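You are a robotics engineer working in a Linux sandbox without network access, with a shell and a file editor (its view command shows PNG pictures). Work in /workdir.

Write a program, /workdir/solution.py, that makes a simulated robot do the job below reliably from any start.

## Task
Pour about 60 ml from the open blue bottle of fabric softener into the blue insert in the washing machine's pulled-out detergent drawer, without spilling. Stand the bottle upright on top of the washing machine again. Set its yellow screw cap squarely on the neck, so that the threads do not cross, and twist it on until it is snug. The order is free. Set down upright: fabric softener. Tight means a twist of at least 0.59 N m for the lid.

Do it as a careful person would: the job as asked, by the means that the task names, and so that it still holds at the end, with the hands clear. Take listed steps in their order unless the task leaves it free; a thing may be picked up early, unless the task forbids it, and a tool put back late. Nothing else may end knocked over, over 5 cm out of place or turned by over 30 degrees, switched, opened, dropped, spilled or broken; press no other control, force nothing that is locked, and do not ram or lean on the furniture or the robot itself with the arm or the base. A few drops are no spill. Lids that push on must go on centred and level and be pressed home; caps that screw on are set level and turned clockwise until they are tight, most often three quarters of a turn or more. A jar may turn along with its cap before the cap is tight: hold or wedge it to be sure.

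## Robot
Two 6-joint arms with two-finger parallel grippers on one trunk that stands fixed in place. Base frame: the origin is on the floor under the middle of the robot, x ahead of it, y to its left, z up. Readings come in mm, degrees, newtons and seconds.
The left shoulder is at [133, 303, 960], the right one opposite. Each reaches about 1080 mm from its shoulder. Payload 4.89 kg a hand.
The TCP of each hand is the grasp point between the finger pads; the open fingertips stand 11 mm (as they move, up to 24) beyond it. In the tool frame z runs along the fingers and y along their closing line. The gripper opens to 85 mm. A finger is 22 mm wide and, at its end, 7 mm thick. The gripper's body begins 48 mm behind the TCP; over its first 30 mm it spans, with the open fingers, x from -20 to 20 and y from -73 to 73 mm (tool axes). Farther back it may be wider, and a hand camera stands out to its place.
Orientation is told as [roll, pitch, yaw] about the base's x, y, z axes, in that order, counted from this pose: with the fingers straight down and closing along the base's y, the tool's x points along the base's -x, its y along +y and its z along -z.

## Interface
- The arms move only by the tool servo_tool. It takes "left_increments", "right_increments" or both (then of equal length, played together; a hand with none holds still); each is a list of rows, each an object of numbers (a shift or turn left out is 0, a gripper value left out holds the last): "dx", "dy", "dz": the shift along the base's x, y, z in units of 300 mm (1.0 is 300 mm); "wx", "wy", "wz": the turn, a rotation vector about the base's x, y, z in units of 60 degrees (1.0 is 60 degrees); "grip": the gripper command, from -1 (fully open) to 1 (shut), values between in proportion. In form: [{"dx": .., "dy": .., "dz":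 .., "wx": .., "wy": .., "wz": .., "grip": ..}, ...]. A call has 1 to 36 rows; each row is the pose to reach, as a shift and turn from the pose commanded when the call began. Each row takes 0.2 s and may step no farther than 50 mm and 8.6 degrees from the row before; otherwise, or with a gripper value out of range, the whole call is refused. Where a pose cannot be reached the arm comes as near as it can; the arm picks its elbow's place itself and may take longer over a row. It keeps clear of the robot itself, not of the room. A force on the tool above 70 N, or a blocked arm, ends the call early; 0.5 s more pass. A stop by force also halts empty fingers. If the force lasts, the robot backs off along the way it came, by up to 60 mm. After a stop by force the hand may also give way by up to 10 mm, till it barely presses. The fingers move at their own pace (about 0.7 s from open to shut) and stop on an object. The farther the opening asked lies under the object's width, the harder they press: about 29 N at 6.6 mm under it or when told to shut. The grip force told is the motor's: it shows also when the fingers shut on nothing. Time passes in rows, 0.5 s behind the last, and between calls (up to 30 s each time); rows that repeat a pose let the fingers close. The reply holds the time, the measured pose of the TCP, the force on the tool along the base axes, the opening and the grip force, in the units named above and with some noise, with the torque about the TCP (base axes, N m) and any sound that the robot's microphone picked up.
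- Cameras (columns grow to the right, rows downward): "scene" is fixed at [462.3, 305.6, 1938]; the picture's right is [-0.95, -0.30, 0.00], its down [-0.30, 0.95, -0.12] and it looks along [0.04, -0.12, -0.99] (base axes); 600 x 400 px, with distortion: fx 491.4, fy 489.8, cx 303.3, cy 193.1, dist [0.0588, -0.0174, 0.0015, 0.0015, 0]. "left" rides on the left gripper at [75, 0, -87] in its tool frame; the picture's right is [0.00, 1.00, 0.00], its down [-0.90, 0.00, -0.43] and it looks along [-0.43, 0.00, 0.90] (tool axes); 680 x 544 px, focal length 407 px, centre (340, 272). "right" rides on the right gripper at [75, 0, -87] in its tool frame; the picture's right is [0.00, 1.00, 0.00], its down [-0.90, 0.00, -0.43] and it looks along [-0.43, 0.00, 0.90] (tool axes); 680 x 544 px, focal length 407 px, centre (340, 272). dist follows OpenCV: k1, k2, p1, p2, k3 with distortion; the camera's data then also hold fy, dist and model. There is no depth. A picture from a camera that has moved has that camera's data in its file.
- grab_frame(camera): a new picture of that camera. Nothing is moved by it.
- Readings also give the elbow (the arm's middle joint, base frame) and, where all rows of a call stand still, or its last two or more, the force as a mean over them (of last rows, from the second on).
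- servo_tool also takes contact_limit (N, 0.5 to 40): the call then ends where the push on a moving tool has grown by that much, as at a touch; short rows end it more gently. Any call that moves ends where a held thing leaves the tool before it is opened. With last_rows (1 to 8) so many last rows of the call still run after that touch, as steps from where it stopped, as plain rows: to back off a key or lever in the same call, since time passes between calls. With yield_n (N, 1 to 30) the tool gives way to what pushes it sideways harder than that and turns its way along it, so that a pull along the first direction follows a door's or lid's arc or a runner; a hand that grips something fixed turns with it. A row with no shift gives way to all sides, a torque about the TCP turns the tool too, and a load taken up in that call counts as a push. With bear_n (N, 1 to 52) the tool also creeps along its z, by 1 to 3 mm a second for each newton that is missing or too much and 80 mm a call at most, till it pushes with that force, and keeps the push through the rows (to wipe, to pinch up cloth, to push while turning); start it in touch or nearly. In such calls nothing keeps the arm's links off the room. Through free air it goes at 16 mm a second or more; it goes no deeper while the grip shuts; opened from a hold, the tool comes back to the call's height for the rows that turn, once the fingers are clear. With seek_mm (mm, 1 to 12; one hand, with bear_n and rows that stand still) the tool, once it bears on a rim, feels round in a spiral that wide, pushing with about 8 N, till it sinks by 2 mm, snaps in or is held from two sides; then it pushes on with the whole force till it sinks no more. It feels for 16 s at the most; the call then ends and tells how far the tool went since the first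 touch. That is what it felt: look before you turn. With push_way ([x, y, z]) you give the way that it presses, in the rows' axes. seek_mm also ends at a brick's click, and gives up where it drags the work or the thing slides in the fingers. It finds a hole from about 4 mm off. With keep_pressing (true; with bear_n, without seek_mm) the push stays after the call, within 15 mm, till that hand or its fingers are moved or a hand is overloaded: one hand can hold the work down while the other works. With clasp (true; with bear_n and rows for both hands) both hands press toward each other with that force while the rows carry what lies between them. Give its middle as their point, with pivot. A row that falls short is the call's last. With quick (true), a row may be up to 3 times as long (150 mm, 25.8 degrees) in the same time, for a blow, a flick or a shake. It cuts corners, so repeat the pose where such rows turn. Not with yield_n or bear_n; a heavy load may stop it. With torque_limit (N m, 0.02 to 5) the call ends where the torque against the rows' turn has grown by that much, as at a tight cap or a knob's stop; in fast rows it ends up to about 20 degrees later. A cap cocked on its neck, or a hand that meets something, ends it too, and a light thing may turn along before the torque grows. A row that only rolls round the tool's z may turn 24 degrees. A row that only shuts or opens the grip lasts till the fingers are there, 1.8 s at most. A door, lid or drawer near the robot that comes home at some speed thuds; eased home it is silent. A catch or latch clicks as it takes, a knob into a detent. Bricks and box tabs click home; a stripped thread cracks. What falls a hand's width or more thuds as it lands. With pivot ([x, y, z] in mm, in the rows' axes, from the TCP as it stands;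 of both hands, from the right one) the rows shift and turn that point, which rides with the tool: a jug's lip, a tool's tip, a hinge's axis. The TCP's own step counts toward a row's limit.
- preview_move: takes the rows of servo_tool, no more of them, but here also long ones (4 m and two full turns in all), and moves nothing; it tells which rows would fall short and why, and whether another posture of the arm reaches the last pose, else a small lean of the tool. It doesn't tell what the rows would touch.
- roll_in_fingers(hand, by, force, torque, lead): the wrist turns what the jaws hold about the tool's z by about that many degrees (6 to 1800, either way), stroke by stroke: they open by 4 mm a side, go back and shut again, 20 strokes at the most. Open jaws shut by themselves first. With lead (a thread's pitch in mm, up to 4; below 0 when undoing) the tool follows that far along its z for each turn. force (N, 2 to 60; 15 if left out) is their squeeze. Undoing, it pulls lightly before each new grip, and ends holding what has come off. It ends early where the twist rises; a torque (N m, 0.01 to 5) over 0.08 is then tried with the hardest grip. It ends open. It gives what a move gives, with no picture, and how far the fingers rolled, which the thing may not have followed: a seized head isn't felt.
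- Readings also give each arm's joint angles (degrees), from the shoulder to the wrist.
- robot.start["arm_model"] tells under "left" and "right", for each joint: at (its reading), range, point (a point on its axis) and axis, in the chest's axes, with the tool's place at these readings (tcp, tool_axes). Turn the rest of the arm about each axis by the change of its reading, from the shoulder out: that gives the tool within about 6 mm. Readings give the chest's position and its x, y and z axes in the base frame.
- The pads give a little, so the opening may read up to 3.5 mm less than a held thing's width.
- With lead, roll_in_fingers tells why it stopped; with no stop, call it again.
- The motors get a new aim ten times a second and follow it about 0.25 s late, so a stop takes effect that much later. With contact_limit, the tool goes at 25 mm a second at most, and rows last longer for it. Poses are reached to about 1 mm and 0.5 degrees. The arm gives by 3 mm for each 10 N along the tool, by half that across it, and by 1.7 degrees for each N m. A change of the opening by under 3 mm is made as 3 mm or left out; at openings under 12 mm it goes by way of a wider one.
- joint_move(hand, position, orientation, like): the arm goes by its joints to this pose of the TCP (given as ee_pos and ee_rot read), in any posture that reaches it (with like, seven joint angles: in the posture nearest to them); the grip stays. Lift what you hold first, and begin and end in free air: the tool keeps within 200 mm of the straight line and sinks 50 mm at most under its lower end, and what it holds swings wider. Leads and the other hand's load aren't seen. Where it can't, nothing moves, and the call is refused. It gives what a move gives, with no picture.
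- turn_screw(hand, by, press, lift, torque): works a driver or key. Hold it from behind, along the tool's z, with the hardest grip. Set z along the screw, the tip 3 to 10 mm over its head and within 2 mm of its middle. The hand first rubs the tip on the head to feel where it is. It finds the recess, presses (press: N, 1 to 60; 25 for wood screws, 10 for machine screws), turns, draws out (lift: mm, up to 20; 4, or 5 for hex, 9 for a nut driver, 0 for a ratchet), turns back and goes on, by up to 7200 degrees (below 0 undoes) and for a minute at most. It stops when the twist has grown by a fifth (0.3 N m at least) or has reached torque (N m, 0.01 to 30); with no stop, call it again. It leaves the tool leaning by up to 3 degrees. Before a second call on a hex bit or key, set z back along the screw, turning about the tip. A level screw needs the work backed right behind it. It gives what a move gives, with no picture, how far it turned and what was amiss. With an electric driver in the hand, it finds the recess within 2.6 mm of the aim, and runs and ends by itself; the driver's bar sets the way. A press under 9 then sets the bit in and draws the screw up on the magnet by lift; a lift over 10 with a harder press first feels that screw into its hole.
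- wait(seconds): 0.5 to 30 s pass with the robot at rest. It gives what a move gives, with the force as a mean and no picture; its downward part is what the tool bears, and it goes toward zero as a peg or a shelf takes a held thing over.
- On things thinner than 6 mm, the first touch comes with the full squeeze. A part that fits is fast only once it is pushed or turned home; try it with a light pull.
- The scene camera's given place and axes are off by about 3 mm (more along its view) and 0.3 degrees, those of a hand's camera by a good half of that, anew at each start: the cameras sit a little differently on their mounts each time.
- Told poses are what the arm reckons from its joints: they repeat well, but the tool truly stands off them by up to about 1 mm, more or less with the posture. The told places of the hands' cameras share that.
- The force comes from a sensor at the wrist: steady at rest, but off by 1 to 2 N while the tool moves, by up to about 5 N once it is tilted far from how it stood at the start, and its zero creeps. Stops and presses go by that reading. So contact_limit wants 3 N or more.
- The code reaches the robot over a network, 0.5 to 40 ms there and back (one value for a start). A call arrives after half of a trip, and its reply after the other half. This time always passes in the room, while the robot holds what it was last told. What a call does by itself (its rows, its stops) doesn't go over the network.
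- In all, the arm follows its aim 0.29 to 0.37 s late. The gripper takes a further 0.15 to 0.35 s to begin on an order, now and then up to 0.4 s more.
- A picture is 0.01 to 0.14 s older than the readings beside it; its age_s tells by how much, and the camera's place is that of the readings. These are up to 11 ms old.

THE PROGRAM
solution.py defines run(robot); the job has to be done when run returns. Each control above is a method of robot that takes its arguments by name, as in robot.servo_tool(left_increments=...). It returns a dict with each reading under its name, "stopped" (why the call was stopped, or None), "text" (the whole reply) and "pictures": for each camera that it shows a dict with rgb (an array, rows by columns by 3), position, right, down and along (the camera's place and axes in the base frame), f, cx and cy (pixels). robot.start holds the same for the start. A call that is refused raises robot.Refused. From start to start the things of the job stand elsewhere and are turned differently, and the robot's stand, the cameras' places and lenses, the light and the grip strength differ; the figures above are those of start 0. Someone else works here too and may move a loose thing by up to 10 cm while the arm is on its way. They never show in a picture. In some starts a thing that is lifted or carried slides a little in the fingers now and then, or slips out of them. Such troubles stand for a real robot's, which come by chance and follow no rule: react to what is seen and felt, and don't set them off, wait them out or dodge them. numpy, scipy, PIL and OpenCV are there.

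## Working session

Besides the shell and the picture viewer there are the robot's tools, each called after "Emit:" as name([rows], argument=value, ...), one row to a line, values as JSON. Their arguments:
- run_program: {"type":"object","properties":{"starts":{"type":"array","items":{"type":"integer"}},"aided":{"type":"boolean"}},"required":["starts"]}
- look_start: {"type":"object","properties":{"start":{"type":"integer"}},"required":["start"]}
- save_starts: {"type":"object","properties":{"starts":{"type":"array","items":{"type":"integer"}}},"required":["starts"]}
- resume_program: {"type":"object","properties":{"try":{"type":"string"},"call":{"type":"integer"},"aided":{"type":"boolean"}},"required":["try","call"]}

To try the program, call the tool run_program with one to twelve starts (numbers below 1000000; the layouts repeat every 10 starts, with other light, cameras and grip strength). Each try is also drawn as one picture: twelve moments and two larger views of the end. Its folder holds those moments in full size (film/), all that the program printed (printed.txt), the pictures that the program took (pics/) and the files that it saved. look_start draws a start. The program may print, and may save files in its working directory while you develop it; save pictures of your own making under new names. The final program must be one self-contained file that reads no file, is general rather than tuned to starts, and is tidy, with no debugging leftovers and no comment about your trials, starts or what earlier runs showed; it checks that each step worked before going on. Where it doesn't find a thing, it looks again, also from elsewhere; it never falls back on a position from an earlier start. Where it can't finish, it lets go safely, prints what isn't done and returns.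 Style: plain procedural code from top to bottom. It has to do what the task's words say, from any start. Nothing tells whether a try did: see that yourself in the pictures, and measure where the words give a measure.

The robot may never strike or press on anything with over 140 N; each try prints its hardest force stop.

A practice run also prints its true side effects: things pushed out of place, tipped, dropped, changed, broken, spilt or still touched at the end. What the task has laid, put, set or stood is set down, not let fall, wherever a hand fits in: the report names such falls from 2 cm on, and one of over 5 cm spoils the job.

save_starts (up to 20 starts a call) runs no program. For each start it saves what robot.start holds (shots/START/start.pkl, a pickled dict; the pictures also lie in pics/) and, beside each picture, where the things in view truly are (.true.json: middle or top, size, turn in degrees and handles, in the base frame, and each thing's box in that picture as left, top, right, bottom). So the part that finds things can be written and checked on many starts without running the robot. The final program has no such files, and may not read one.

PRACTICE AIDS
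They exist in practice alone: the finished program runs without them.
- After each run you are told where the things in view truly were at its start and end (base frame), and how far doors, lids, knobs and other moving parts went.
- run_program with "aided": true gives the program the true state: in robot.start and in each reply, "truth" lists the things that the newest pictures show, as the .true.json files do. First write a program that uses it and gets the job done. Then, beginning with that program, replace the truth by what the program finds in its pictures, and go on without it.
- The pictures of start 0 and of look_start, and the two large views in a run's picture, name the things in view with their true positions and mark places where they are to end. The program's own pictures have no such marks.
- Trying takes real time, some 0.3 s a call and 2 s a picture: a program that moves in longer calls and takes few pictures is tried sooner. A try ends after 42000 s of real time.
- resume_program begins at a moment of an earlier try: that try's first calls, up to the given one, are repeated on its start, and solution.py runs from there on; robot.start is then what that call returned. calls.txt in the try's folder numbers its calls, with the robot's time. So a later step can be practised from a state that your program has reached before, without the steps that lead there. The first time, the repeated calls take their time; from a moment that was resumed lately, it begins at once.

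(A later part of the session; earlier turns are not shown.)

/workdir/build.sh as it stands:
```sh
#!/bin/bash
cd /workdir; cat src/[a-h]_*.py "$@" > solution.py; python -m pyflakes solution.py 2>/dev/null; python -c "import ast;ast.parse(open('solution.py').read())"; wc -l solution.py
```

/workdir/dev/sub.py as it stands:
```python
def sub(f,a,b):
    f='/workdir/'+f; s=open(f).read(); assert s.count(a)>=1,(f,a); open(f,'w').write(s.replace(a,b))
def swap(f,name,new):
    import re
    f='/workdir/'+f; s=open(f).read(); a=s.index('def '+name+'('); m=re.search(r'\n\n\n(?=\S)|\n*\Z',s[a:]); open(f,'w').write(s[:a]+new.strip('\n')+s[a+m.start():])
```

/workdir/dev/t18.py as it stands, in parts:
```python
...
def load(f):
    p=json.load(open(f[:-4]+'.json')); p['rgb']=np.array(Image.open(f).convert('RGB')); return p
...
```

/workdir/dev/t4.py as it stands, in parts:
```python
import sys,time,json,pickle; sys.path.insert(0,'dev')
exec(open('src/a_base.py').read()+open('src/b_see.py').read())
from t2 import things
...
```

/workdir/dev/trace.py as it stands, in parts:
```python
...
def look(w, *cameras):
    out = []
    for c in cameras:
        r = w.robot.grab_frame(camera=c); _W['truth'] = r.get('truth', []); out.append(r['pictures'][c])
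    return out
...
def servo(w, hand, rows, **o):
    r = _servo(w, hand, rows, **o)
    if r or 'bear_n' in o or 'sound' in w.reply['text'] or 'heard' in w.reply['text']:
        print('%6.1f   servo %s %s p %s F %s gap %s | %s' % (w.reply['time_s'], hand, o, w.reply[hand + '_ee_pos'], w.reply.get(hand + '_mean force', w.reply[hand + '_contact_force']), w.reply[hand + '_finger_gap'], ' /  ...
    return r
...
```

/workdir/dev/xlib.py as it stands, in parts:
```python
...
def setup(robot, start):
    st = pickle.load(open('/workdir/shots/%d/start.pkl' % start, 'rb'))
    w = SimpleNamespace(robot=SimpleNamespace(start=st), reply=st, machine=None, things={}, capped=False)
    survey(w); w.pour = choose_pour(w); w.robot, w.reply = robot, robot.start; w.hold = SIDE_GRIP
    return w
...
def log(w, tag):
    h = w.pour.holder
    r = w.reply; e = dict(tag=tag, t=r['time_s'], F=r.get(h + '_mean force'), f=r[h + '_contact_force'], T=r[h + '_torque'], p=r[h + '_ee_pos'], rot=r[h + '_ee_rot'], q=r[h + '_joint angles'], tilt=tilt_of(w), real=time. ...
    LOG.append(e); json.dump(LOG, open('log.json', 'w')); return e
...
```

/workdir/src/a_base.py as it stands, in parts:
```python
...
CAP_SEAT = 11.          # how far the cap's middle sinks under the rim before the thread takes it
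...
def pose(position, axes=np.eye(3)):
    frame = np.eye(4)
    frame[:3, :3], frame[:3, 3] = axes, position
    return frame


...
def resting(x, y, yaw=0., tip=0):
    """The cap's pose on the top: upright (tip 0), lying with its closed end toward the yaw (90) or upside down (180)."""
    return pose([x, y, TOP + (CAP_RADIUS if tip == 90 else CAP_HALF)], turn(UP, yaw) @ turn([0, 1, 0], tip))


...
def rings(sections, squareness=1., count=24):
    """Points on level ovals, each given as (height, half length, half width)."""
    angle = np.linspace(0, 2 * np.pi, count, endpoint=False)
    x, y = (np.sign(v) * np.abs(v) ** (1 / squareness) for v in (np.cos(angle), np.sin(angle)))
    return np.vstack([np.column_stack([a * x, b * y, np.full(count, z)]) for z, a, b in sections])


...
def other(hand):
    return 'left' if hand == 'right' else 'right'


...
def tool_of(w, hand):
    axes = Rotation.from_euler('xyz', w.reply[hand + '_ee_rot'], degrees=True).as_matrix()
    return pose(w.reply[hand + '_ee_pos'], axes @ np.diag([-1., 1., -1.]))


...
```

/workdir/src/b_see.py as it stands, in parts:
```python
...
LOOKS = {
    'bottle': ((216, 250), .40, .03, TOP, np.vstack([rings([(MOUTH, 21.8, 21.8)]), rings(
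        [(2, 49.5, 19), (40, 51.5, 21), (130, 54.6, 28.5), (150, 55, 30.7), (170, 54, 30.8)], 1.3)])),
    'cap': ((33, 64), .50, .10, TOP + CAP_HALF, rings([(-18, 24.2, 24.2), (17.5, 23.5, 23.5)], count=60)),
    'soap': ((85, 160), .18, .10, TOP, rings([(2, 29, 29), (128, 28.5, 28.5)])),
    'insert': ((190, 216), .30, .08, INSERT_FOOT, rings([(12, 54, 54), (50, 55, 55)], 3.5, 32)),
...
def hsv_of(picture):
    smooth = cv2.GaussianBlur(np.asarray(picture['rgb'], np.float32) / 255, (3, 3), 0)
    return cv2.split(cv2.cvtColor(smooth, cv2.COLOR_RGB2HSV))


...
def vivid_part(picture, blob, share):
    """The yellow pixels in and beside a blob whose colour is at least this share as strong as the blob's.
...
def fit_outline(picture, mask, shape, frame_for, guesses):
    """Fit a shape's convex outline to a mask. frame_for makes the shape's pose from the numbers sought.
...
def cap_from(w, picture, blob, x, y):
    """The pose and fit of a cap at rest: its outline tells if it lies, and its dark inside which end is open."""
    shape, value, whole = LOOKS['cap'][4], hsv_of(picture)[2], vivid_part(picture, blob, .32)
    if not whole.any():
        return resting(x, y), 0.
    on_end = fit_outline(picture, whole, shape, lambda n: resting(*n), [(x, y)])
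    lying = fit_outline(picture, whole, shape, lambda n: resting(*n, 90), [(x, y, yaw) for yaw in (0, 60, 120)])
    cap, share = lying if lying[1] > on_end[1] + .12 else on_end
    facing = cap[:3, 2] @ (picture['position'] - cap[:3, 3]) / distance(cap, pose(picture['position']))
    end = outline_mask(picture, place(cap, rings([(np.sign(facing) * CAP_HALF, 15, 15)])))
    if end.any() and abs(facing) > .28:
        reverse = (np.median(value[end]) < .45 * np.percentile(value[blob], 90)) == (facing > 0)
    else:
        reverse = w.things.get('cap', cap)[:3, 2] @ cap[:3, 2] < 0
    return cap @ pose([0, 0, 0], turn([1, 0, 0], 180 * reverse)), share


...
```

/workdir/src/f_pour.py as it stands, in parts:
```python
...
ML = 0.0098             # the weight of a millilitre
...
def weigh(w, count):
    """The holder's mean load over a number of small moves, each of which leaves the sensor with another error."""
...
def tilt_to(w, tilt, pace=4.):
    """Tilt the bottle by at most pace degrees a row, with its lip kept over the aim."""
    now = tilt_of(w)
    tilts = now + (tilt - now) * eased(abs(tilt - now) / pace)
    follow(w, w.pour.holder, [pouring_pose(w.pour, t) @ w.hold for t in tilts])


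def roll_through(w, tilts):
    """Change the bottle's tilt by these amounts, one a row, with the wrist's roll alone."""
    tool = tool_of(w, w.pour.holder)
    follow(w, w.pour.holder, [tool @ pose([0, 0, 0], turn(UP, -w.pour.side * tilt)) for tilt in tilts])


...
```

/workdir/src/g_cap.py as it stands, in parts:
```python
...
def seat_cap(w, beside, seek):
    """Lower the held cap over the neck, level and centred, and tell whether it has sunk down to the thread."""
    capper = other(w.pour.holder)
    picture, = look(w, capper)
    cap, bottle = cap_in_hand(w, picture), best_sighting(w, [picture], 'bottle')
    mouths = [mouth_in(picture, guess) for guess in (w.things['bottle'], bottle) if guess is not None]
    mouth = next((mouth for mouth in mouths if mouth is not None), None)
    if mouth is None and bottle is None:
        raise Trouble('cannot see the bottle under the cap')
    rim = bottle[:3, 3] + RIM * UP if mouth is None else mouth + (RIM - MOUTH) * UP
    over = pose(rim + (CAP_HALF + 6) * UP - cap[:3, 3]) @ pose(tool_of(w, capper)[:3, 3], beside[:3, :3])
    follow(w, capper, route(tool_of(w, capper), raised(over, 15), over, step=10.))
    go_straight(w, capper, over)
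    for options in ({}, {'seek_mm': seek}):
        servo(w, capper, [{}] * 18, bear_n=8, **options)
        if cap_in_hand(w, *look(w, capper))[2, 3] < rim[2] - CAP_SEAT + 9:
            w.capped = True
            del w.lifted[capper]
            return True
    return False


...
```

```bash
cd /workdir; python - <<'E'
import sys; sys.path.insert(0,'dev')
from sub import *
sub('src/b_see.py',"rings([(-18, 24.2, 24.2), (17.5, 23.5, 23.5)], count=60)","rings([(-18, 24.4, 24.4), (15, 24.5, 24.5), (18, 23, 23)], count=40)")
sub('src/b_see.py','''    shape, value, whole = LOOKS['cap'][4], hsv_of(picture)[2], vivid_part(picture, blob, .32)
    if not whole.any():
        return resting(x, y), 0.
    on_end = fit_outline(picture, whole, shape, lambda n: resting(*n), [(x, y)])
    lying = fit_outline(picture, whole, shape, lambda n: resting(*n, 90), [(x, y, yaw) for yaw in (0, 60, 120)])
''','''    def fitted(tip, yaws):
        """The camera's place is least sure along its view, so the fit may shift by some mm that way."""
        frame, share = fit_outline(picture, whole, LOOKS['cap'][4],
                                   lambda n: pose(7 * np.tanh(n[3] / 7) * along) @ resting(*n[:2], n[2] * (tip > 0), tip),
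                                   [(x, y, yaw, 0) for yaw in yaws])
        return pose((resting(x, y, 0, tip)[2, 3] - frame[2, 3]) / along[2] * along) @ frame, share

    along, value, whole = np.array(picture['along']), hsv_of(picture)[2], vivid_part(picture, blob, .32)
    if not whole.any():
        return resting(x, y), 0.
    on_end, lying = fitted(0, [0]), fitted(90, [0, 60, 120])
''')
sub('src/g_cap.py','rim[2] - CAP_SEAT + 9','rim[2] - CAP_SEAT + 12')
E
time python dev/t16.py 'runs/026_start26/pics/[12]*t.png' 'runs/026_start26/pics/3[2-9]*t.png' 'runs/011*/pics/*t.png' 'runs/017*[235]/pics/*t.png' 'runs/02[235]*/pics/*t.png' 2>&1 | cut -c1-120 | awk '!/^026/ || NR%3==0'; cat dev/t4.py
```

```text
026_start26/203_left     1.00 [849.6 219.6] tip   0          end 1.00 lying 0.66 dark 0.99 dist 235
026_start26/212_left     HELD 0.97 [-1.9  1.4  8. ]
026_start26/222_left     HELD 0.97 [-2.   1.4  8. ]
026_start26/232_left     HELD 0.97 [-2.1  1.4  7.9]
026_start26/242_left     HELD 0.97 [-2.1  1.5  7.9]
026_start26/262_right    1.00 [853.5 220.2] tip   0          end 1.00 lying 0.94 dark 1.20 dist 411
026_start26/268_left     1.00 [851.  221.6] tip   0          end 1.00 lying 0.66 dark 0.99 dist 176
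026_start26/297_left     1.00 [853.6 190.1] tip   0          end 1.00 lying 0.66 dark 0.99 dist 172
026_start26/328_right    0.72 [856.3 185. ] tip   0          end 0.72 lying 0.69 dark 1.28 dist 403
026_start26/349_left     1.00 [854.  189.9] tip   0          end 1.00 lying 0.66 dark 0.99 dist 235
026_start26/355_left     1.00 [853.3 190.1] tip   0          end 1.00 lying 0.62 dark 0.99 dist 170
026_start26/363_left     1.00 [854.  189.7] tip   0          end 1.00 lying 0.72 dark 0.99 dist 242
026_start26/369_left     1.00 [853.6 190.1] tip   0          end 1.00 lying 0.62 dark 0.99 dist 171
026_start26/380_right    0.72 [855.7 186.2] tip   0          end 0.72 lying 0.72 dark 1.26 dist 402
026_start26/386_left     1.00 [853.4 190. ] tip   0          end 1.00 lying 0.62 dark 0.99 dist 176
011_start0/075_left      1.00 [800.3 221.4] tip   0          end 1.00 lying 0.69 dark 0.99 dist 235
011_start0/077_left      1.00 [799.9 221.1] tip   0          end 1.00 lying 0.66 dark 0.99 dist 170
011_start0/084_left      HELD 1.00 [-0.7  1.  11.1]
011_start2/060_left      1.00 [798.8 216.6] tip   0          end 1.00 lying 0.84 dark 0.99 dist 233
011_start2/062_left      1.00 [798.9 216.3] tip   0          end 1.00 lying 0.72 dark 0.99 dist 168
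011_start2/072_left      1.00 [818.5 206.6] tip   0          end 1.00 lying 0.59 dark 0.99 dist 234
011_start2/074_left      1.00 [818.5 206.4] tip   0          end 1.00 lying 0.66 dark 0.99 dist 170
011_start2/081_left      HELD 0.94 [-0.6 -1.2 12.7]
011_start2/088_left      HELD 0.94 [-0.5 -1.1 12.7]
011_start2/095_left      HELD 0.94 [-0.5 -1.1 12.6]
011_start7/075_right     1.00 [ 723.5 -195.7] tip   0          end 1.00 lying 0.72 dark 0.99 dist 235
011_start7/077_right     1.00 [ 723.1 -195.7] tip   0          end 1.00 lying 0.69 dark 0.99 dist 169
011_start7/084_right     HELD 1.00 [4.9 1.4 7.3]
011_start7/091_right     HELD 1.00 [4.9 1.4 7.3]
017_start2/045_left      1.00 [798.9 216.5] tip   0          end 1.00 lying 0.84 dark 0.99 dist 233
017_start2/047_left      1.00 [798.7 216.4] tip   0          end 1.00 lying 0.75 dark 0.99 dist 167
017_start2/058_left      1.00 [818.7 205.6] tip   0          end 1.00 lying 0.66 dark 0.99 dist 234
017_start2/060_left      1.00 [819.  205.5] tip   0          end 1.00 lying 0.69 dark 0.99 dist 171
017_start2/065_left      none 17245
017_start2/068_left      HELD 0.94 [-2.9 -1.  12.9]
017_start2/072_left      HELD 0.97 [-2.6 -1.1 12.7]
017_start2/075_left      HELD 0.91 [-2.8 -0.9 13. ]
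017_start2/091_left      none 6379
017_start3/061_left      1.00 [848.4 216.7] tip   0          end 1.00 lying 0.59 dark 0.99 dist 234
017_start3/063_left      1.00 [848.2 216.8] tip   0          end 1.00 lying 0.69 dark 0.99 dist 170
017_start3/068_left      none 19593
017_start3/071_left      HELD 0.97 [-1.6 -3.9 13.6]
017_start3/075_left      HELD 0.97 [-1.5 -3.9 13.5]
017_start3/078_left      HELD 0.97 [-1.5 -3.9 13.7]
017_start3/096_left      none 6479
017_start5/050_left      1.00 [801.7 218.4] tip   0          end 1.00 lying 0.66 dark 0.99 dist 236
017_start5/052_left      1.00 [801.7 218.7] tip   0          end 1.00 lying 0.69 dark 0.99 dist 170
017_start5/057_left      none 15105
017_start5/065_left      1.00 [700.9 346.8] tip 180          end 1.00 lying 0.81 dark 0.23 dist 340
017_start5/068_left      1.00 [700.9 346.8] tip 180          end 1.00 lying 0.81 dark 0.22 dist 340
022_start4/089_left      1.00 [850.4 220.7] tip   0          end 1.00 lying 0.59 dark 0.99 dist 235
022_start4/091_left      1.00 [849.9 220.2] tip   0          end 1.00 lying 0.62 dark 0.99 dist 169
022_start4/101_left      1.00 [819.1 259.3] tip   0          end 1.00 lying 0.44 dark 0.99 dist 229
022_start4/103_left      1.00 [818.5 259.9] tip   0          end 1.00 lying 0.62 dark 0.99 dist 235
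022_start4/121_left      1.00 [819.3 259.4] tip   0          end 1.00 lying 0.62 dark 0.99 dist 235
022_start4/123_left      1.00 [819.2 259.4] tip   0          end 1.00 lying 0.66 dark 0.99 dist 170
022_start4/134_left      0.94 [815.6 279.2] tip   0          end 0.94 lying 0.59 dark 0.99 dist 232
022_start4/136_left      1.00 [814.4 278.8] tip   0          end 1.00 lying 0.78 dark 0.99 dist 237
022_start4/140_left      0.91 [815.6 278.8] tip   0          end 0.91 lying 0.72 dark 0.99 dist 170
022_start4/149_left      1.00 [877. 291.] tip   0          end 1.00 lying 0.66 dark 1.00 dist 235
022_start4/168_left      1.00 [877.7 291. ] tip   0          end 1.00 lying 0.66 dark 1.00 dist 235
022_start4/170_left      1.00 [878.5 291. ] tip   0          end 1.00 lying 0.66 dark 0.99 dist 170
022_start4/175_left      none 16135
022_start4/177_left      HELD 0.97 [-1.9  0.3  8.8]
022_start4/182_left      none 23502
022_start4/205_left      none 6787
023_start5/073_left      1.00 [797.4 228.7] tip   0          end 1.00 lying 0.66 dark 0.99 dist 235
023_start5/096_left      1.00 [797.4 228.6] tip   0          end 1.00 lying 0.66 dark 0.99 dist 235
023_start5/099_left      1.00 [797.1 228.6] tip   0          end 1.00 lying 0.72 dark 1.00 dist 170
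023_start5/103_left      none 14489
023_start5/106_left      HELD 1.00 [-0.9 -1.  10.9]
023_start5/110_left      HELD 1.00 [-0.8 -1.  10.9]
023_start5/126_left      none 6525
025_start5/058_left      1.00 [801.6 218.4] tip   0          end 1.00 lying 0.62 dark 0.99 dist 235
025_start5/066_right     1.00 [795.4 216.2] tip   0          end 1.00 lying 0.59 dark 1.16 dist 165
025_start5/081_left      1.00 [712.2 205.7] tip  90 yaw  120 end 0.66 lying 1.00 dark 1.02 dist 234
025_start5/085_right     0.81 [712. 207.] tip  90 yaw  -58 end 0.62 lying 0.81 dark 0.98 dist 243
025_start5/086_left      1.00 [712.1 205.7] tip  90 yaw  120 end 0.66 lying 1.00 dark 1.01 dist 234
025_start5/088_left      1.00 [712.3 205.7] tip  90 yaw  120 end 0.62 lying 1.00 dark 1.02 dist 234
025_start5/093_right     1.00 [711.9 204.7] tip  90 yaw  122 end 0.69 lying 1.00 dark 0.81 dist 169
025_start5/106_left      1.00 [480.4 201.2] tip 180          end 1.00 lying 0.69 dark 0.32 dist 244
025_start5/112_right     1.00 [476.3 206.8] tip 180          end 1.00 lying 0.72 dark 0.23 dist 171
025_start5/129_left      1.00 [471.1 362.8] tip  90 yaw    1 end 0.56 lying 1.00 dark 0.26 dist 234
025_start5/132_left      1.00 [470.6 362.8] tip  90 yaw    1 end 0.66 lying 1.00 dark 0.25 dist 171
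025_start5/144_left      1.00 [477.6 360.8] tip  90 yaw -150 end 0.59 lying 1.00 dark 0.72 dist 236
025_start5/151_right     1.00 [477.  363.8] tip  90 yaw -149 end 0.53 lying 1.00 dark 0.57 dist 170
025_start5/162_left      1.00 [474.8 361.8] tip   0          end 1.00 lying 0.66 dark 1.00 dist 235
025_start5/164_left      1.00 [474.8 361.9] tip   0          end 1.00 lying 0.66 dark 1.00 dist 235
025_start5/170_right     0.94 [466.7 363.5] tip   0          end 0.94 lying 0.69 dark 3.37 dist 163
025_start5/174_left      1.00 [475.2 362.4] tip   0          end 1.00 lying 0.72 dark 1.00 dist 236
025_start5/180_right     1.00 [475.5 364.8] tip   0          end 1.00 lying 0.59 dark 0.98 dist 171
025_start5/191_left      1.00 [476.8 450.2] tip  90 yaw -119 end 0.72 lying 1.00 dark 0.59 dist 238
025_start5/195_right     1.00 [473.1 448.8] tip  90 yaw -120 end 0.78 lying 1.00 dark 0.61 dist 342
025_start5/196_left      1.00 [476.9 450.1] tip  90 yaw -119 end 0.72 lying 1.00 dark 0.58 dist 238
025_start5/198_left      1.00 [476.7 450.2] tip  90 yaw -120 end 0.72 lying 1.00 dark 0.59 dist 238
025_start5/202_right     1.00 [473.5 447.9] tip  90 yaw -119 end 0.72 lying 1.00 dark 0.89 dist 169
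025_start5/214_left      1.00 [472.2 362.2] tip   0          end 1.00 lying 0.78 dark 0.99 dist 234
025_start5/216_left      1.00 [472.  362.1] tip   0          end 1.00 lying 0.75 dark 1.00 dist 235
025_start5/221_right     1.00 [467.3 359.1] tip   0          end 1.00 lying 0.75 dark 1.09 dist 166
025_start5/235_left      1.00 [476.7 357.4] tip  90 yaw -179 end 0.56 lying 1.00 dark 0.80 dist 236
025_start5/240_left      1.00 [476.7 357.2] tip  90 yaw -180 end 0.59 lying 1.00 dark 0.79 dist 236
025_start5/242_left      1.00 [476.1 356.6] tip  90 yaw -179 end 0.53 lying 1.00 dark 0.80 dist 233
025_start5/246_right     1.00 [476.5 359.2] tip  90 yaw -178 end 0.56 lying 1.00 dark 0.68 dist 170
025_start5/257_right     1.00 [477.  364.2] tip  90 yaw -179 end 0.72 lying 1.00 dark 0.59 dist 234
025_start5/258_left      1.00 [473.3 367.1] tip  90 yaw    1 end 0.72 lying 1.00 dark 0.80 dist 429
025_start5/261_left      1.00 [476.4 362.9] tip  90 yaw -179 end 0.53 lying 1.00 dark 0.80 dist 230
025_start5/266_right     1.00 [476.4 364.7] tip  90 yaw -178 end 0.59 lying 1.00 dark 0.69 dist 169
025_start5/278_left      1.00 [474.9 361.4] tip   0          end 1.00 lying 0.69 dark 0.99 dist 235
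import sys,time,json,pickle; sys.path.insert(0,'dev')
exec(open('src/a_base.py').read()+open('src/b_see.py').read())
from t2 import things
np.set_printoptions(precision=1,suppress=True,linewidth=200)
for s in range(20):
    st=pickle.load(open(f'shots/{s}/start.pkl','rb')); T=things(s)
    w=SimpleNamespace(machine=None,things={},reply=st)
    e=[np.abs(joints_for(h,tool_of(w,h),1)-joints_of(w,h)).max() for h in HANDS]
    e2=[np.abs(arm_spheres(h,joints_of(w,h))[0][0,-7:]-place(tool_of(w,h),HAND_SPHERES[:,:3])).max() for h in HANDS]
    t0=time.time(); P=st['pictures']
    ins=[(c,sh,f) for c in P for sh,f in sightings(w,P[c],'insert')]
    c,sh,f=max(ins,key=lambda v:v[1]); sc,M=machine_from(P['scene'],f); w.machine=M
    tt=T['washing machine top']; Mt=standing(*tt['top'][:2],tt['yaw']+90,0)@pose([-293,-238,0])
    print(s,'ik',np.array(e),np.array(e2),'machine %.2f'%sc,(np.linalg.inv(Mt)@M)[:2,3],'%.1f'%yaw_of(np.linalg.inv(Mt)@M),'clear',[int(clearance(w,h,joints_of(w,h),{})[0]) for h in HANDS],'t %.1f'%(time.time()-t0))
    print('    insert',[(c,round(float(sh),2),(f[:2,3]-T['detergent insert']['centre'][:2]).round().astype(int).tolist()) for c,sh,f in ins])
    for name,tn in (('bottle','fabric softener'),('cap',None),('soap','gall soap bottle')):
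        L=[(c,sh,f) for c in P for sh,f in sightings(w,P[c],name)]
        ref=np.array(T[tn]['centre'][:2]) if tn in T else np.zeros(2)
        print('    '+name,[(c,round(float(sh),2),(f[:2,3]-ref).round().astype(int).tolist())+((round((yaw_of(f)-T[tn]['yaw']+90)%180-90),) if name=='bottle' else ()) for c,sh,f in L])
        if L: w.things[name]=max(L,key=lambda v:v[1])[2]
real	0m13.197s
user	0m11.789s
sys	0m1.864s
```

```bash
cd /workdir; sed -i 's/for s in range(20):/for s in [*range(20),26]:/' dev/t4.py; python dev/t4.py 2>&1 | grep "^    cap" | cut -c1-170; cat dev/mock.py | head -80
```

```text
    cap [('scene', 1.0, [797, 216]), ('right', 1.0, [797, 218]), ('left', 0.69, [799, 219])]
    cap [('scene', 1.0, [791, 213]), ('left', 1.0, [797, 218])]
    cap [('scene', 1.0, [804, 216]), ('right', 0.72, [807, 222]), ('left', 0.66, [799, 218])]
    cap [('scene', 1.0, [850, 220]), ('right', 0.78, [850, 218]), ('left', 0.72, [846, 217])]
    cap [('scene', 1.0, [847, 228]), ('right', 1.0, [847, 218]), ('left', 0.69, [851, 221])]
    cap [('scene', 1.0, [799, 218]), ('left', 0.72, [803, 218])]
    cap [('scene', 1.0, [847, 216]), ('right', 1.0, [851, 223]), ('left', 0.66, [850, 221])]
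    cap [('scene', 1.0, [714, -189]), ('right', 1.0, [723, -196]), ('left', 0.56, [715, -192])]
    cap [('scene', 1.0, [756, 215]), ('right', 1.0, [748, 216]), ('left', 0.72, [750, 219])]
    cap [('scene', 1.0, [788, 231]), ('right', 0.56, [816, 199]), ('left', 0.59, [797, 216])]
    cap [('scene', 1.0, [803, 221]), ('right', 1.0, [801, 221]), ('left', 0.66, [794, 220])]
    cap [('scene', 1.0, [799, 218]), ('right', 0.66, [804, 218]), ('left', 0.62, [802, 219])]
    cap [('scene', 1.0, [808, 219]), ('left', 0.72, [797, 218])]
    cap [('scene', 1.0, [841, 218]), ('left', 0.69, [848, 218])]
    cap [('scene', 1.0, [851, 227]), ('right', 1.0, [856, 214]), ('left', 0.66, [853, 217])]
    cap [('scene', 1.0, [799, 225]), ('left', 0.66, [798, 219])]
    cap [('scene', 1.0, [842, 218]), ('right', 1.0, [850, 218]), ('left', 0.78, [848, 219])]
    cap [('scene', 1.0, [720, -196]), ('right', 1.0, [720, -201])]
    cap [('scene', 1.0, [751, 217]), ('left', 0.72, [749, 216])]
    cap [('scene', 1.0, [799, 224]), ('right', 1.0, [798, 218]), ('left', 0.69, [802, 221])]
    cap [('scene', 1.0, [841, 215]), ('right', 0.69, [860, 226]), ('left', 0.75, [851, 217])]
import sys,glob,time,json,pickle,traceback; sys.path.insert(0,'dev')
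import numpy as np
G={}
exec(''.join(open(f).read() for f in sorted(glob.glob('src/[a-h]_*.py'))),G); globals().update({k:v for k,v in G.items() if not k.startswith('__')})
from t2 import things
np.set_printoptions(precision=0,suppress=True,linewidth=200)
import os; DROPS=int(os.environ.get('DROPS',0))
class Mock:
    class Refused(Exception): pass
    def __init__(s,machine,T,tools,rng,shove=None):
        s.M=machine; s.T=T; s.tool=tools; s.wrist=dict(left=1,right=1); s.gap=dict(left=85.,right=85.); s.held=dict(left=None,right=None); s.t=0; s.rng=rng
        s.worst=(1e9,''); s.log=[]; s.torque=0; s.shove=shove; s.drop=DROPS; s.ml=rng.uniform(330,480); s.poured=0; s.looks=0; s.start=s.reply(); s.start['pictures']={c:c for c in ('scene','left','right')}
    def reply(s,stopped=None,**k):
        r=dict(stopped=stopped,text='',time_s=s.t,**k)
        for h in HANDS:
            r[h+'_ee_pos']=s.tool[h][:3,3].tolist(); r[h+'_ee_rot']=Rotation.from_matrix(s.tool[h][:3,:3]@np.diag([-1.,1,-1])).as_euler('xyz',degrees=True).tolist()
            r[h+'_joint angles']=np.insert(joints_for(h,s.tool[h],s.wrist[h])[0],2,0).tolist(); r[h+'_finger_gap']=s.gap[h]; r[h+'_grasp_force']=30 if s.held[h] else 0
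            wt=(s.ml*.0098+.6) if s.held[h] and s.held[h][0]=='bottle' and place(s.T['bottle'],BOTTLE_HULL)[:,2].min()>TOP+.5 or s.T['bottle'][2,2]<.9 and s.held[h] else 0
            r[h+'_mean force']=r[h+'_contact_force']=[0,0,-wt]; r[h+'_torque']=np.cross(.01*s.tool[h][:3,2],[0,0,-wt])+[0,0,s.torque]
        return r
    def check(s,h,q,tag):
        w=SimpleNamespace(machine=s.M); c,r=arm_spheres(h,q)
        near={n:f for n,f in s.T.items() if n in BULK and not(s.held[h] and s.held[h][0]==n) and (n!='cap' or np.linalg.norm(f[:3,3]-s.tool[h][:3,3])>60) and np.linalg.norm((f[:3,3]-c[0,-1]/2-c[0,-2]/2)[:2])>(75 if n=='bottle' else 45) and f[2,2]>.99 and abs(f[2,3]-TOP)<30}
        load=load_of(BOTTLE_HULL if s.held[h][0]=='bottle' else CAP_HULL,s.held[h][1],0) if s.held[h] else ()
        o=other(h); g=min(room_round(w,h,q,near,load)[0],sphere_gap((c,r),arm_spheres(o,joints_for(o,s.tool[o],s.wrist[o])))[0])
        if g<s.worst[0]: s.worst=(round(float(g),1),h,tag,s.tool[h][:3,3].round(),round(s.t))
    def put(s,h,T):
        s.tool[h]=T
        if s.held[h]: s.T[s.held[h][0]]=T@np.linalg.inv(s.held[h][1])
        if s.shove and not any(s.held.values()) or s.shove and s.shove=='cap' and not s.held[h]:
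            f=s.T[s.shove]
            if np.linalg.norm((T[:3,3]-f[:3,3])[:2])<s.rng.uniform(30,200):
                for _ in range(50):
                    n=pose(np.r_[s.rng.uniform(-70,70,2),0])@f@standing(0,0,s.rng.uniform(-40,40),0); u,v=(np.linalg.inv(s.M)@n)[:2,3]
                    if 60<u<520 and 60<v<420 and all(distance(n,o)>120 for k,o in s.T.items() if k!=s.shove): s.T[s.shove]=n; break
                s.shove=None
    def flow(s,dt):
        tilt=np.degrees(np.arccos(np.clip(s.T['bottle'][2,2],-1,1))); over=s.ml-(450-(tilt-90)*45) if tilt>60 else 0
        d=max(0,over)*(1-np.exp(-dt*.6)); s.ml-=d; s.poured+=d; s.t+=dt
    def servo_tool(s,left_increments=None,right_increments=None,contact_limit=None,bear_n=None,seek_mm=None,pivot=None,**k):
        h='left' if left_increments else 'right'; rows=left_increments or right_increments; assert 1<=len(rows)<=36
        T0=s.tool[h]; prev=T0; s.flow(.5)
        for i,r in enumerate(rows):
            R=turn(np.array([r.get(k,0) for k in('wx','wy','wz')]),60); pv=np.zeros(3) if pivot is None else np.array(pivot)
            T=pose(T0[:3,3]+pv-R@pv+300*np.array([r.get(k,0) for k in('dx','dy','dz')]),R@T0[:3,:3]); a,b=difference(prev,T); prev=T; s.flow(.2)
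            if np.linalg.norm(a)>50 or np.linalg.norm(b)>8.6: raise s.Refused('row too long %s %s'%(a,b))
            q=joints_for(h,T,s.wrist[h])
            if np.isnan(q).any(): s.log.append('unreachable'); return s.reply()
            low=place(T@np.linalg.inv(s.held[h][1]),HULLS[s.held[h][0]] if s.held[h][0]=='bottle' else LOOKS['cap'][4])[:,2].min() if s.held[h] else 9999
            if contact_limit and low<TOP:
                s.put(h,raised(T,TOP-low)); return s.reply('touch')
            if s.drop and s.held[h] and s.held[h][0]=='cap' and low>TOP+60 and s.rng.random()<.15:
                s.drop-=1; s.put(h,T); s.held[h]=None; s.gap[h]=5.
                for _ in range(200):
                    n=resting(*(T[:2,3]+s.rng.normal(0,80,2)),s.rng.uniform(0,360),s.rng.choice([0,90,90,90,180])); u,v=(np.linalg.inv(s.M)@n)[:2,3]
                    if 25<u<620 and 25<v<470 and np.hypot(*(n-s.T['soap'])[:2,3])>54 and np.hypot(*((np.linalg.inv(s.T['bottle'])@n)[:2,3]/[80,56]))>1: break
                s.T['cap']=n; s.log.append('DROP u%.0f v%.0f tip%.0f soap%.0f bot%.0f'%(u,v,tip_of(n),np.hypot(*(n-s.T['soap'])[:2,3]),np.hypot(*(n-s.T['bottle'])[:2,3]))); return s.reply('left the tool')
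            s.put(h,T); s.check(h,q,'servo')
            if s.held[h] and s.held[h][0]=='cap' and getattr(s,'tight',0) and i==0: s.torque+=.2
            if 'grip' in r:
                s.t+=1.5
                if r['grip']<0:
                    if s.held[h] and s.held[h][0]=='bottle' and s.T['bottle'][2,3]<TOP+10: s.T['bottle'][2,3]=TOP
                    s.held[h]=None; s.gap[h]=85.
                elif not s.held[h]:
                    s.gap[h]=0
                    for n,z,g in(('cap',0,36 if abs(T[:3,1]@s.T['cap'][:3,2])>.7 else 49.5),('bottle',244,42.5),('bottle',110,61.5)):
                        if np.linalg.norm(s.T[n][:3,3]+z*UP-T[:3,3]-10*T[:3,2])<12: s.held[h]=(n,np.linalg.inv(s.T[n])@T); s.gap[h]=g; break
        if bear_n and s.held[h]: s.put(h,raised(s.tool[h],TOP+RIM-CAP_SEAT-s.T['cap'][2,3])); return s.reply('seated' if seek_mm else None)
        return s.reply()
    def joint_move(s,hand,position,orientation,like):
        q0=joints_for(hand,s.tool[hand],s.wrist[hand])[0]; s.wrist[hand]=np.sign(like[5]); s.t+=4; s.log.append('flip '+hand)
        s.put(hand,pose(position,Rotation.from_euler('xyz',orientation,degrees=True).as_matrix()@np.diag([-1.,1,-1])))
        for q in np.linspace(q0,np.delete(like,2),20): s.check(hand,q[None],'joint')
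        return s.reply()
    def wait(s,seconds): s.flow(seconds+.5); return s.reply()
    def grab_frame(s,camera): s.looks+=1; return dict(pictures={camera:camera})
    def roll_in_fingers(s,hand,**k): s.t+=45; s.tight=1; s.held[hand]=None; s.gap[hand]=74; return s.reply('the twist at the wrist rose to the torque asked for',**{'fingers rolled':270})
def play(label,M,T,tools,seed=0,shove=None,verbose=False):
    rng=np.random.default_rng(seed); m=Mock(M,T,tools,rng,shove); W={}
```

```bash
cd /workdir; cat > dev/x9.py <<'E'

def run(robot):
    w = setup(robot, 26); h = w.pour.holder; c = other(h); w.lifted = {}
    t0 = [time.time()]
    def show(tag):
        e = log(w, tag); now = time.time()
        print('%.1f %-5s tilt %.2f q6 %.1f F %s W %.0f Tz %.3f real %.0f' % (e['t'], tag, e['tilt'], e['q'][-1], '%.0f' % (e['F'][2] / ML) if e['F'] else '-', e['W'] / ML, np.array(e['T']) @ tool_of(w, h)[:3, 2], now - t0[0]), flush=True); t0[0] = time.time(); return e
    def stills():
        servo(w, h, [{}]); a = show('a')
        for _ in range(8):
            servo(w, h, [{}]); b = show('b')
            if b['F'][2] - a['F'][2] < .035: break
            a = b
        return b
    stills()
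    for k in range(12):
        servo(w, h, [{'dz': 5 / 300}, {}]); show('bob'); b = stills()
        if b['W'] / ML < 530 - 50: break
        roll_through(w, [.5]); show('roll'); stills()
    roll_through(w, [-2, -4, -6]); show('back')
    tilt_to(w, 68); show('safe')
    print(weigh(w, 14)); show('after'); look(w, c)
E
./build.sh dev/xlib.py dev/x9.py
```

```text
1485 solution.py
```

Emit:
resume_program(try="026_start26", call=55)

```text
start 26: the program ran to its end; ended at 204 s after 102 calls; force stops 0; side effects: fabric softener tipped; fabric softener is still touched; picture: runs/028_start26/film.png
truly, at the start (base frame, mm): fabric softener middle [560.0, 230.0, 981.0], turned 173.0 degrees; detergent insert middle [500.0, 18.0, 766.0], turned -23.0 degrees; washing machine top top [690.0, 310.0, 850.0], turned -90.0 degrees
truly, at the end (base frame, mm): fabric softener middle [618.0, -54.0, 904.0], turned -122.0 degrees; detergent insert middle [500.0, 18.0, 766.0], turned -23.0 degrees; washing machine top top [690.0, 310.0, 850.0], turned -90.0 degrees; washing machine detergent drawer middle [504.0, -33.0, 763.0], slid to 170.0 (shut 0.0, open 170.0); washing machine programme dial middle [683.0, 68.0, 779.0], turned to 0.0 degrees (shut 0.0, open 300.0); lid middle [850.0, 220.0, 868.0], turned -90.0 degrees; washing machine door middle [688.0, 61.0, 510.0], turned to 0.0 degrees (shut 0.0, open 125.0)
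truly, parts that move: washing machine programme dial turns from 0 (shut) to 300 (open) degrees: 0 at the start, 0 to 0 on the way, 0 at the end; washing machine detergent drawer slides from 0 (shut) to 170 (open) mm: 170 at the start, 170 to 170 on the way, 170 at the end; washing machine start key slides from 0 (shut) to 2 (open) mm: -0 at the start, -0 to -0 on the way, -0 at the end; washing machine power key slides from 0 (shut) to 2 (open) mm: -0 at the start, -0 to -0 on the way, -0 at the end; washing machine door turns from 0 (shut) to 125 (open) degrees: 0 at the start, 0 to 0 on the way, 0 at the end
ilt 91.20 q6 -90.9 F - W 539 Tz 0.080 real 4
148.6 a     tilt 91.20 q6 -90.9 F -460 W 524 Tz 0.078 real 3
149.4 b     tilt 91.20 q6 -90.9 F -461 W 539 Tz 0.080 real 3
150.3 roll  tilt 92.10 q6 -91.8 F - W 539 Tz 0.084 real 4
151.1 a     tilt 92.10 q6 -91.8 F -458 W 528 Tz 0.083 real 4
152.0 b     tilt 92.10 q6 -91.8 F -459 W 534 Tz 0.081 real 3
153.0 bob   tilt 92.10 q6 -91.8 F - W 524 Tz 0.074 real 4
153.8 a     tilt 92.10 q6 -91.8 F -474 W 528 Tz 0.082 real 3
154.7 b     tilt 92.10 q6 -91.8 F -473 W 518 Tz 0.079 real 3
155.6 roll  tilt 92.50 q6 -92.0 F - W 525 Tz 0.100 real 4
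156.5 a     tilt 92.40 q6 -92.1 F -480 W 529 Tz 0.102 real 4
157.3 b     tilt 92.40 q6 -92.1 F -480 W 529 Tz 0.098 real 3
158.3 bob   tilt 92.40 q6 -92.1 F - W 537 Tz 0.086 real 4
159.2 a     tilt 92.50 q6 -92.1 F -476 W 537 Tz 0.087 real 4
160.0 b     tilt 92.40 q6 -92.1 F -476 W 543 Tz 0.085 real 3
160.9 roll  tilt 92.90 q6 -92.8 F - W 526 Tz 0.092 real 3
161.7 a     tilt 92.90 q6 -92.8 F -494 W 522 Tz 0.084 real 3
162.6 b     tilt 92.90 q6 -92.8 F -490 W 528 Tz 0.086 real 3
163.4 b     tilt 92.90 q6 -92.8 F -492 W 522 Tz 0.091 real 3
164.4 bob   tilt 92.90 q6 -92.8 F - W 528 Tz 0.079 real 4
165.3 a     tilt 92.90 q6 -92.8 F -480 W 528 Tz 0.079 real 3
166.1 b     tilt 92.90 q6 -92.8 F -478 W 518 Tz 0.089 real 3
166.9 roll  tilt 93.40 q6 -93.0 F - W 524 Tz 0.082 real 3
167.8 a     tilt 93.40 q6 -93.0 F -469 W 530 Tz 0.077 real 3
168.6 b     tilt 93.40 q6 -93.0 F -469 W 530 Tz 0.077 real 3
169.7 bob   tilt 93.40 q6 -93.0 F - W 512 Tz 0.081 real 4
170.5 a     tilt 93.40 q6 -93.0 F -485 W 518 Tz 0.083 real 3
171.4 b     tilt 93.40 q6 -93.0 F -483 W 525 Tz 0.093 real 3
172.2 roll  tilt 93.90 q6 -93.8 F - W 525 Tz 0.008 real 55
173.1 a     tilt 94.00 q6 -93.9 F -470 W 461 Tz -0.013 real 136
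173.9 b     tilt 94.00 q6 -93.9 F -423 W 427 Tz -0.004 real 128
174.7 b     tilt 94.00 q6 -93.8 F -390 W 398 Tz -0.011 real 130
175.6 b     tilt 94.00 q6 -93.8 F -370 W 379 Tz -0.000 real 133
176.4 b     tilt 94.00 q6 -93.8 F -355 W 348 Tz 0.006 real 133
177.3 b     tilt 94.00 q6 -93.8 F -341 W 350 Tz -0.000 real 137
178.1 b     tilt 94.00 q6 -93.8 F -329 W 333 Tz 0.011 real 136
178.9 b     tilt 94.00 q6 -93.8 F -316 W 329 Tz 0.003 real 141
179.8 b     tilt 94.00 q6 -93.8 F -307 W 306 Tz 0.001 real 143
181.0 back  tilt 87.80 q6 -87.2 F - W 318 Tz 0.021 real 199
183.3 safe  tilt 68.30 q6 -68.7 F - W 316 Tz 0.141 real 259
313.4767656237928
203.4 after tilt 68.30 q6 -68.7 F -288 W 327 Tz 0.122 real 215
```

```bash
cd /workdir; cat runs/028_start26/printed.txt | grep -v " [ab]  " ; ls runs/028_start26 runs/028_start26/pics; ls runs; python - <<E
import json
for r in ('014_start2','016_start2'):
  L=json.load(open('runs/%s/log.json'%r)); print(r)
  from scipy.spatial.transform import Rotation as R
  import numpy as np
  for e in L:
    z=(R.from_euler('xyz',e['rot'],degrees=True).as_matrix()@np.diag([-1.,1,-1]))[:,2]
    if e['tag'] in('a','back') or e is L[3] or e is L[-1]: print('%.1f %-5s tilt %.2f q6 %.1f Tz %.3f'%(e['t'],e['tag'],e['tilt'],e['q'][-1],np.array(e['T'])@z), e['p'], z.round(2))
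E
grep -h "choose_pour\|check_hold" runs/012*/printed.txt runs/017*/printed.txt runs/019*/printed.txt | cut -c1-150
```

```text
108.6 bob   tilt 87.90 q6 -87.4 F - W 529 Tz 0.091 real 5
111.1 roll  tilt 88.30 q6 -88.2 F - W 529 Tz 0.083 real 3
113.8 bob   tilt 88.30 q6 -88.2 F - W 522 Tz 0.084 real 4
116.3 roll  tilt 88.90 q6 -88.3 F - W 527 Tz 0.079 real 3
119.0 bob   tilt 88.90 q6 -88.3 F - W 524 Tz 0.068 real 3
121.6 roll  tilt 89.30 q6 -89.1 F - W 531 Tz 0.088 real 3
124.3 bob   tilt 89.30 q6 -89.1 F - W 513 Tz 0.073 real 4
126.8 roll  tilt 89.80 q6 -89.2 F - W 530 Tz 0.070 real 3
129.5 bob   tilt 89.80 q6 -89.2 F - W 531 Tz 0.085 real 4
132.1 roll  tilt 90.30 q6 -90.0 F - W 528 Tz 0.083 real 4
136.4 bob   tilt 90.30 q6 -90.0 F - W 531 Tz 0.088 real 4
139.8 roll  tilt 90.80 q6 -90.1 F - W 527 Tz 0.094 real 3
142.5 bob   tilt 90.80 q6 -90.1 F - W 529 Tz 0.087 real 4
145.1 roll  tilt 91.20 q6 -90.9 F - W 535 Tz 0.085 real 3
147.8 bob   tilt 91.20 q6 -90.9 F - W 539 Tz 0.080 real 4
150.3 roll  tilt 92.10 q6 -91.8 F - W 539 Tz 0.084 real 4
153.0 bob   tilt 92.10 q6 -91.8 F - W 524 Tz 0.074 real 4
155.6 roll  tilt 92.50 q6 -92.0 F - W 525 Tz 0.100 real 4
158.3 bob   tilt 92.40 q6 -92.1 F - W 537 Tz 0.086 real 4
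160.9 roll  tilt 92.90 q6 -92.8 F - W 526 Tz 0.092 real 3
164.4 bob   tilt 92.90 q6 -92.8 F - W 528 Tz 0.079 real 4
166.9 roll  tilt 93.40 q6 -93.0 F - W 524 Tz 0.082 real 3
169.7 bob   tilt 93.40 q6 -93.0 F - W 512 Tz 0.081 real 4
172.2 roll  tilt 93.90 q6 -93.8 F - W 525 Tz 0.008 real 55
181.0 back  tilt 87.80 q6 -87.2 F - W 318 Tz 0.021 real 199
183.3 safe  tilt 68.30 q6 -68.7 F - W 316 Tz 0.141 real 259
313.4767656237928
203.4 after tilt 68.30 q6 -68.7 F -288 W 327 Tz 0.122 real 215
runs/028_start26:
calls.txt
film
film.png
log.json
pics
printed.txt
solution.py

runs/028_start26/pics:
185_left.json
185_left.png
002_start1
003_start1
004_start1
005_start1
006_start1
007_start1
008_start1
009_start1
010_start0
010_start7
011_start0
011_start2
011_start7
012_start2
013_start2
014_start2
015_start2
016_start2
017_start2
017_start3
017_start4
017_start5
018_start5
019_start4
019_start5
020_start4
021_start4
022_start4
023_start5
024_start5
025_start5
026_start26
028_start26
014_start2
71.0 before tilt 69.80 q6 -69.9 Tz 0.169 [520.6, -128.2, 893.4] [ 0.87  0.5  -0.  ]
100.7 a     tilt 89.50 q6 -89.5 Tz 0.029 [522.4, -130.8, 893.9] [0.87 0.5  0.  ]
103.4 a     tilt 90.00 q6 -89.9 Tz 0.025 [522.4, -130.9, 894.3] [0.87 0.5  0.  ]
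106.1 a     tilt 90.50 q6 -90.3 Tz 0.022 [522.3, -130.8, 894.8] [0.87 0.5  0.01]
108.8 a     tilt 90.90 q6 -90.8 Tz 0.006 [522.4, -130.7, 894.1] [0.87 0.5  0.01]
111.5 a     tilt 91.60 q6 -91.6 Tz 0.004 [522.2, -130.8, 894.5] [ 0.87  0.5  -0.  ]
120.3 back  tilt 76.60 q6 -76.5 Tz 0.122 [522.3, -130.8, 894.7] [0.87 0.5  0.  ]
121.2 back  tilt 76.50 q6 -76.5 Tz 0.141 [522.3, -130.8, 894.7] [0.87 0.5  0.  ]
122.1 back  tilt 76.50 q6 -76.5 Tz 0.142 [522.2, -130.8, 894.7] [0.87 0.5  0.  ]
123.0 back  tilt 76.50 q6 -76.5 Tz 0.137 [522.3, -130.8, 894.7] [0.87 0.5  0.  ]
154.3 after tilt 70.00 q6 -70.0 Tz 0.184 [520.8, -128.9, 893.6] [ 0.87  0.5  -0.  ]
016_start2
69.9 before tilt 69.80 q6 -69.8 Tz 0.180 [520.8, -128.6, 893.2] [0.87 0.5  0.  ]
92.1 a     tilt 89.60 q6 -89.7 Tz 0.017 [521.5, -131.4, 896.0] [ 0.87  0.5  -0.  ]
94.8 a     tilt 90.10 q6 -90.1 Tz 0.013 [521.7, -131.4, 896.7] [ 0.87  0.5  -0.  ]
97.5 a     tilt 90.10 q6 -90.1 Tz 0.008 [521.7, -131.4, 896.6] [ 0.87  0.5  -0.  ]
100.3 a     tilt 90.60 q6 -90.5 Tz 0.008 [521.4, -131.2, 895.9] [0.87 0.5  0.  ]
103.0 a     tilt 91.00 q6 -91.0 Tz 0.006 [521.4, -131.2, 896.3] [0.87 0.5  0.  ]
106.7 a     tilt 91.00 q6 -91.0 Tz -0.000 [521.4, -131.2, 896.3] [0.87 0.5  0.  ]
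109.4 a     tilt 91.70 q6 -91.8 Tz 0.011 [521.6, -131.4, 896.6] [ 0.87  0.5  -0.01]
113.0 a     tilt 91.70 q6 -91.8 Tz 0.010 [521.6, -131.4, 896.6] [ 0.87  0.5  -0.01]
115.8 a     tilt 92.20 q6 -92.3 Tz -0.002 [520.7, -130.8, 896.1] [ 0.87  0.5  -0.  ]
120.3 a     tilt 92.20 q6 -92.3 Tz -0.002 [520.7, -130.8, 896.2] [ 0.87  0.5  -0.  ]
123.1 a     tilt 92.70 q6 -92.7 Tz -0.003 [520.7, -130.8, 896.6] [ 0.87  0.5  -0.  ]
126.7 a     tilt 92.70 q6 -92.7 Tz -0.003 [520.7, -130.8, 896.6] [ 0.87  0.5  -0.  ]
129.8 a     tilt 93.10 q6 -93.1 Tz -0.027 [520.7, -130.8, 896.7] [ 0.87  0.5  -0.  ]
133.4 a     tilt 93.10 q6 -93.1 Tz -0.016 [520.7, -130.8, 896.7] [ 0.87  0.5  -0.  ]
136.1 a     tilt 93.50 q6 -93.6 Tz -0.022 [520.8, -130.8, 896.2] [ 0.87  0.5  -0.  ]
141.1 back  tilt 87.30 q6 -87.3 Tz 0.034 [520.9, -130.8, 896.6] [ 0.87  0.5  -0.  ]
142.0 back  tilt 87.20 q6 -87.3 Tz 0.030 [520.9, -130.8, 896.6] [ 0.87  0.5  -0.  ]
168.0 after tilt 70.30 q6 -70.3 Tz 0.103 [521.1, -128.7, 893.4] [ 0.87  0.5  -0.  ]
   0.0 choose_pour  -> right yaw 30 side 1 wrist -1 aim [454.8  13.6] lip 876 
  47.8 check_hold  -> None share 0.72 lip error [ 3.2  0.2 -3.1]fab[525.0, -104.0, 905.0]/-150.0/69 lid[800.0, 220.0, 868.0]/-90.0/0
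   0.0 choose_pour  -> right yaw 45 side 1 wrist -1 aim [521.  -5.] lip 868 
  78.5 check_hold  -> None share 0.75 lip error [ 2.4 -0.4 -6. ]fab[620.0, -103.0, 905.0]/-132.0/68 lid[850.0, 220.0, 868.0]/-90.0/0
   0.0 choose_pour  -> right yaw 45 side 1 wrist -1 aim [502.5  -1.9] lip 868 
  72.6 check_hold  -> None share 0.75 lip error [5.6 0.2 3.8]fab[599.0, -99.0, 905.0]/47.0/68 lid[850.0, 220.0, 868.0]/-90.0/0
 133.0 choose_pour  -> right yaw 45 side 1 wrist -1 aim [501.6  -6.9] lip 868 
 298.6 choose_pour  -> right yaw 45 side 1 wrist -1 aim [501.6  -6.9] lip 868 
 466.8 choose_pour  -> right yaw 45 side 1 wrist -1 aim [501.6  -6.9] lip 868 
   0.0 choose_pour  -> right yaw 45 side 1 wrist -1 aim [454.8 -12.9] lip 868 
  47.1 check_hold  -> None share 0.78 lip error [ 2.7 -0.3  0.9]fab[549.0, -107.0, 908.0]/45.0/66 lid[800.0, 220.0, 868.0]/-90.0/0
 106.5 choose_pour FAILED Trouble('found no way to reach both the bottle and the insert')
 120.6 choose_pour FAILED Trouble('found no way to reach both the bottle and the insert')
 134.4 choose_pour  -> right yaw 45 side 1 wrist -1 aim [452.7 -10.6] lip 868 
 172.6 choose_pour FAILED Trouble('found no way to reach both the bottle and the insert')
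   0.0 choose_pour  -> right yaw 45 side 1 wrist -1 aim [502.5  -1.9] lip 868 
   0.0 choose_pour  -> right yaw 45 side 1 wrist -1 aim [454.8 -12.9] lip 868 
  46.3 check_hold  -> None share 0.78 lip error [ 2.1 -0.3  4.9]fab[546.0, -103.0, 908.0]/45.0/67 lid[800.0, 220.0, 868.0]/-90.0/0
```

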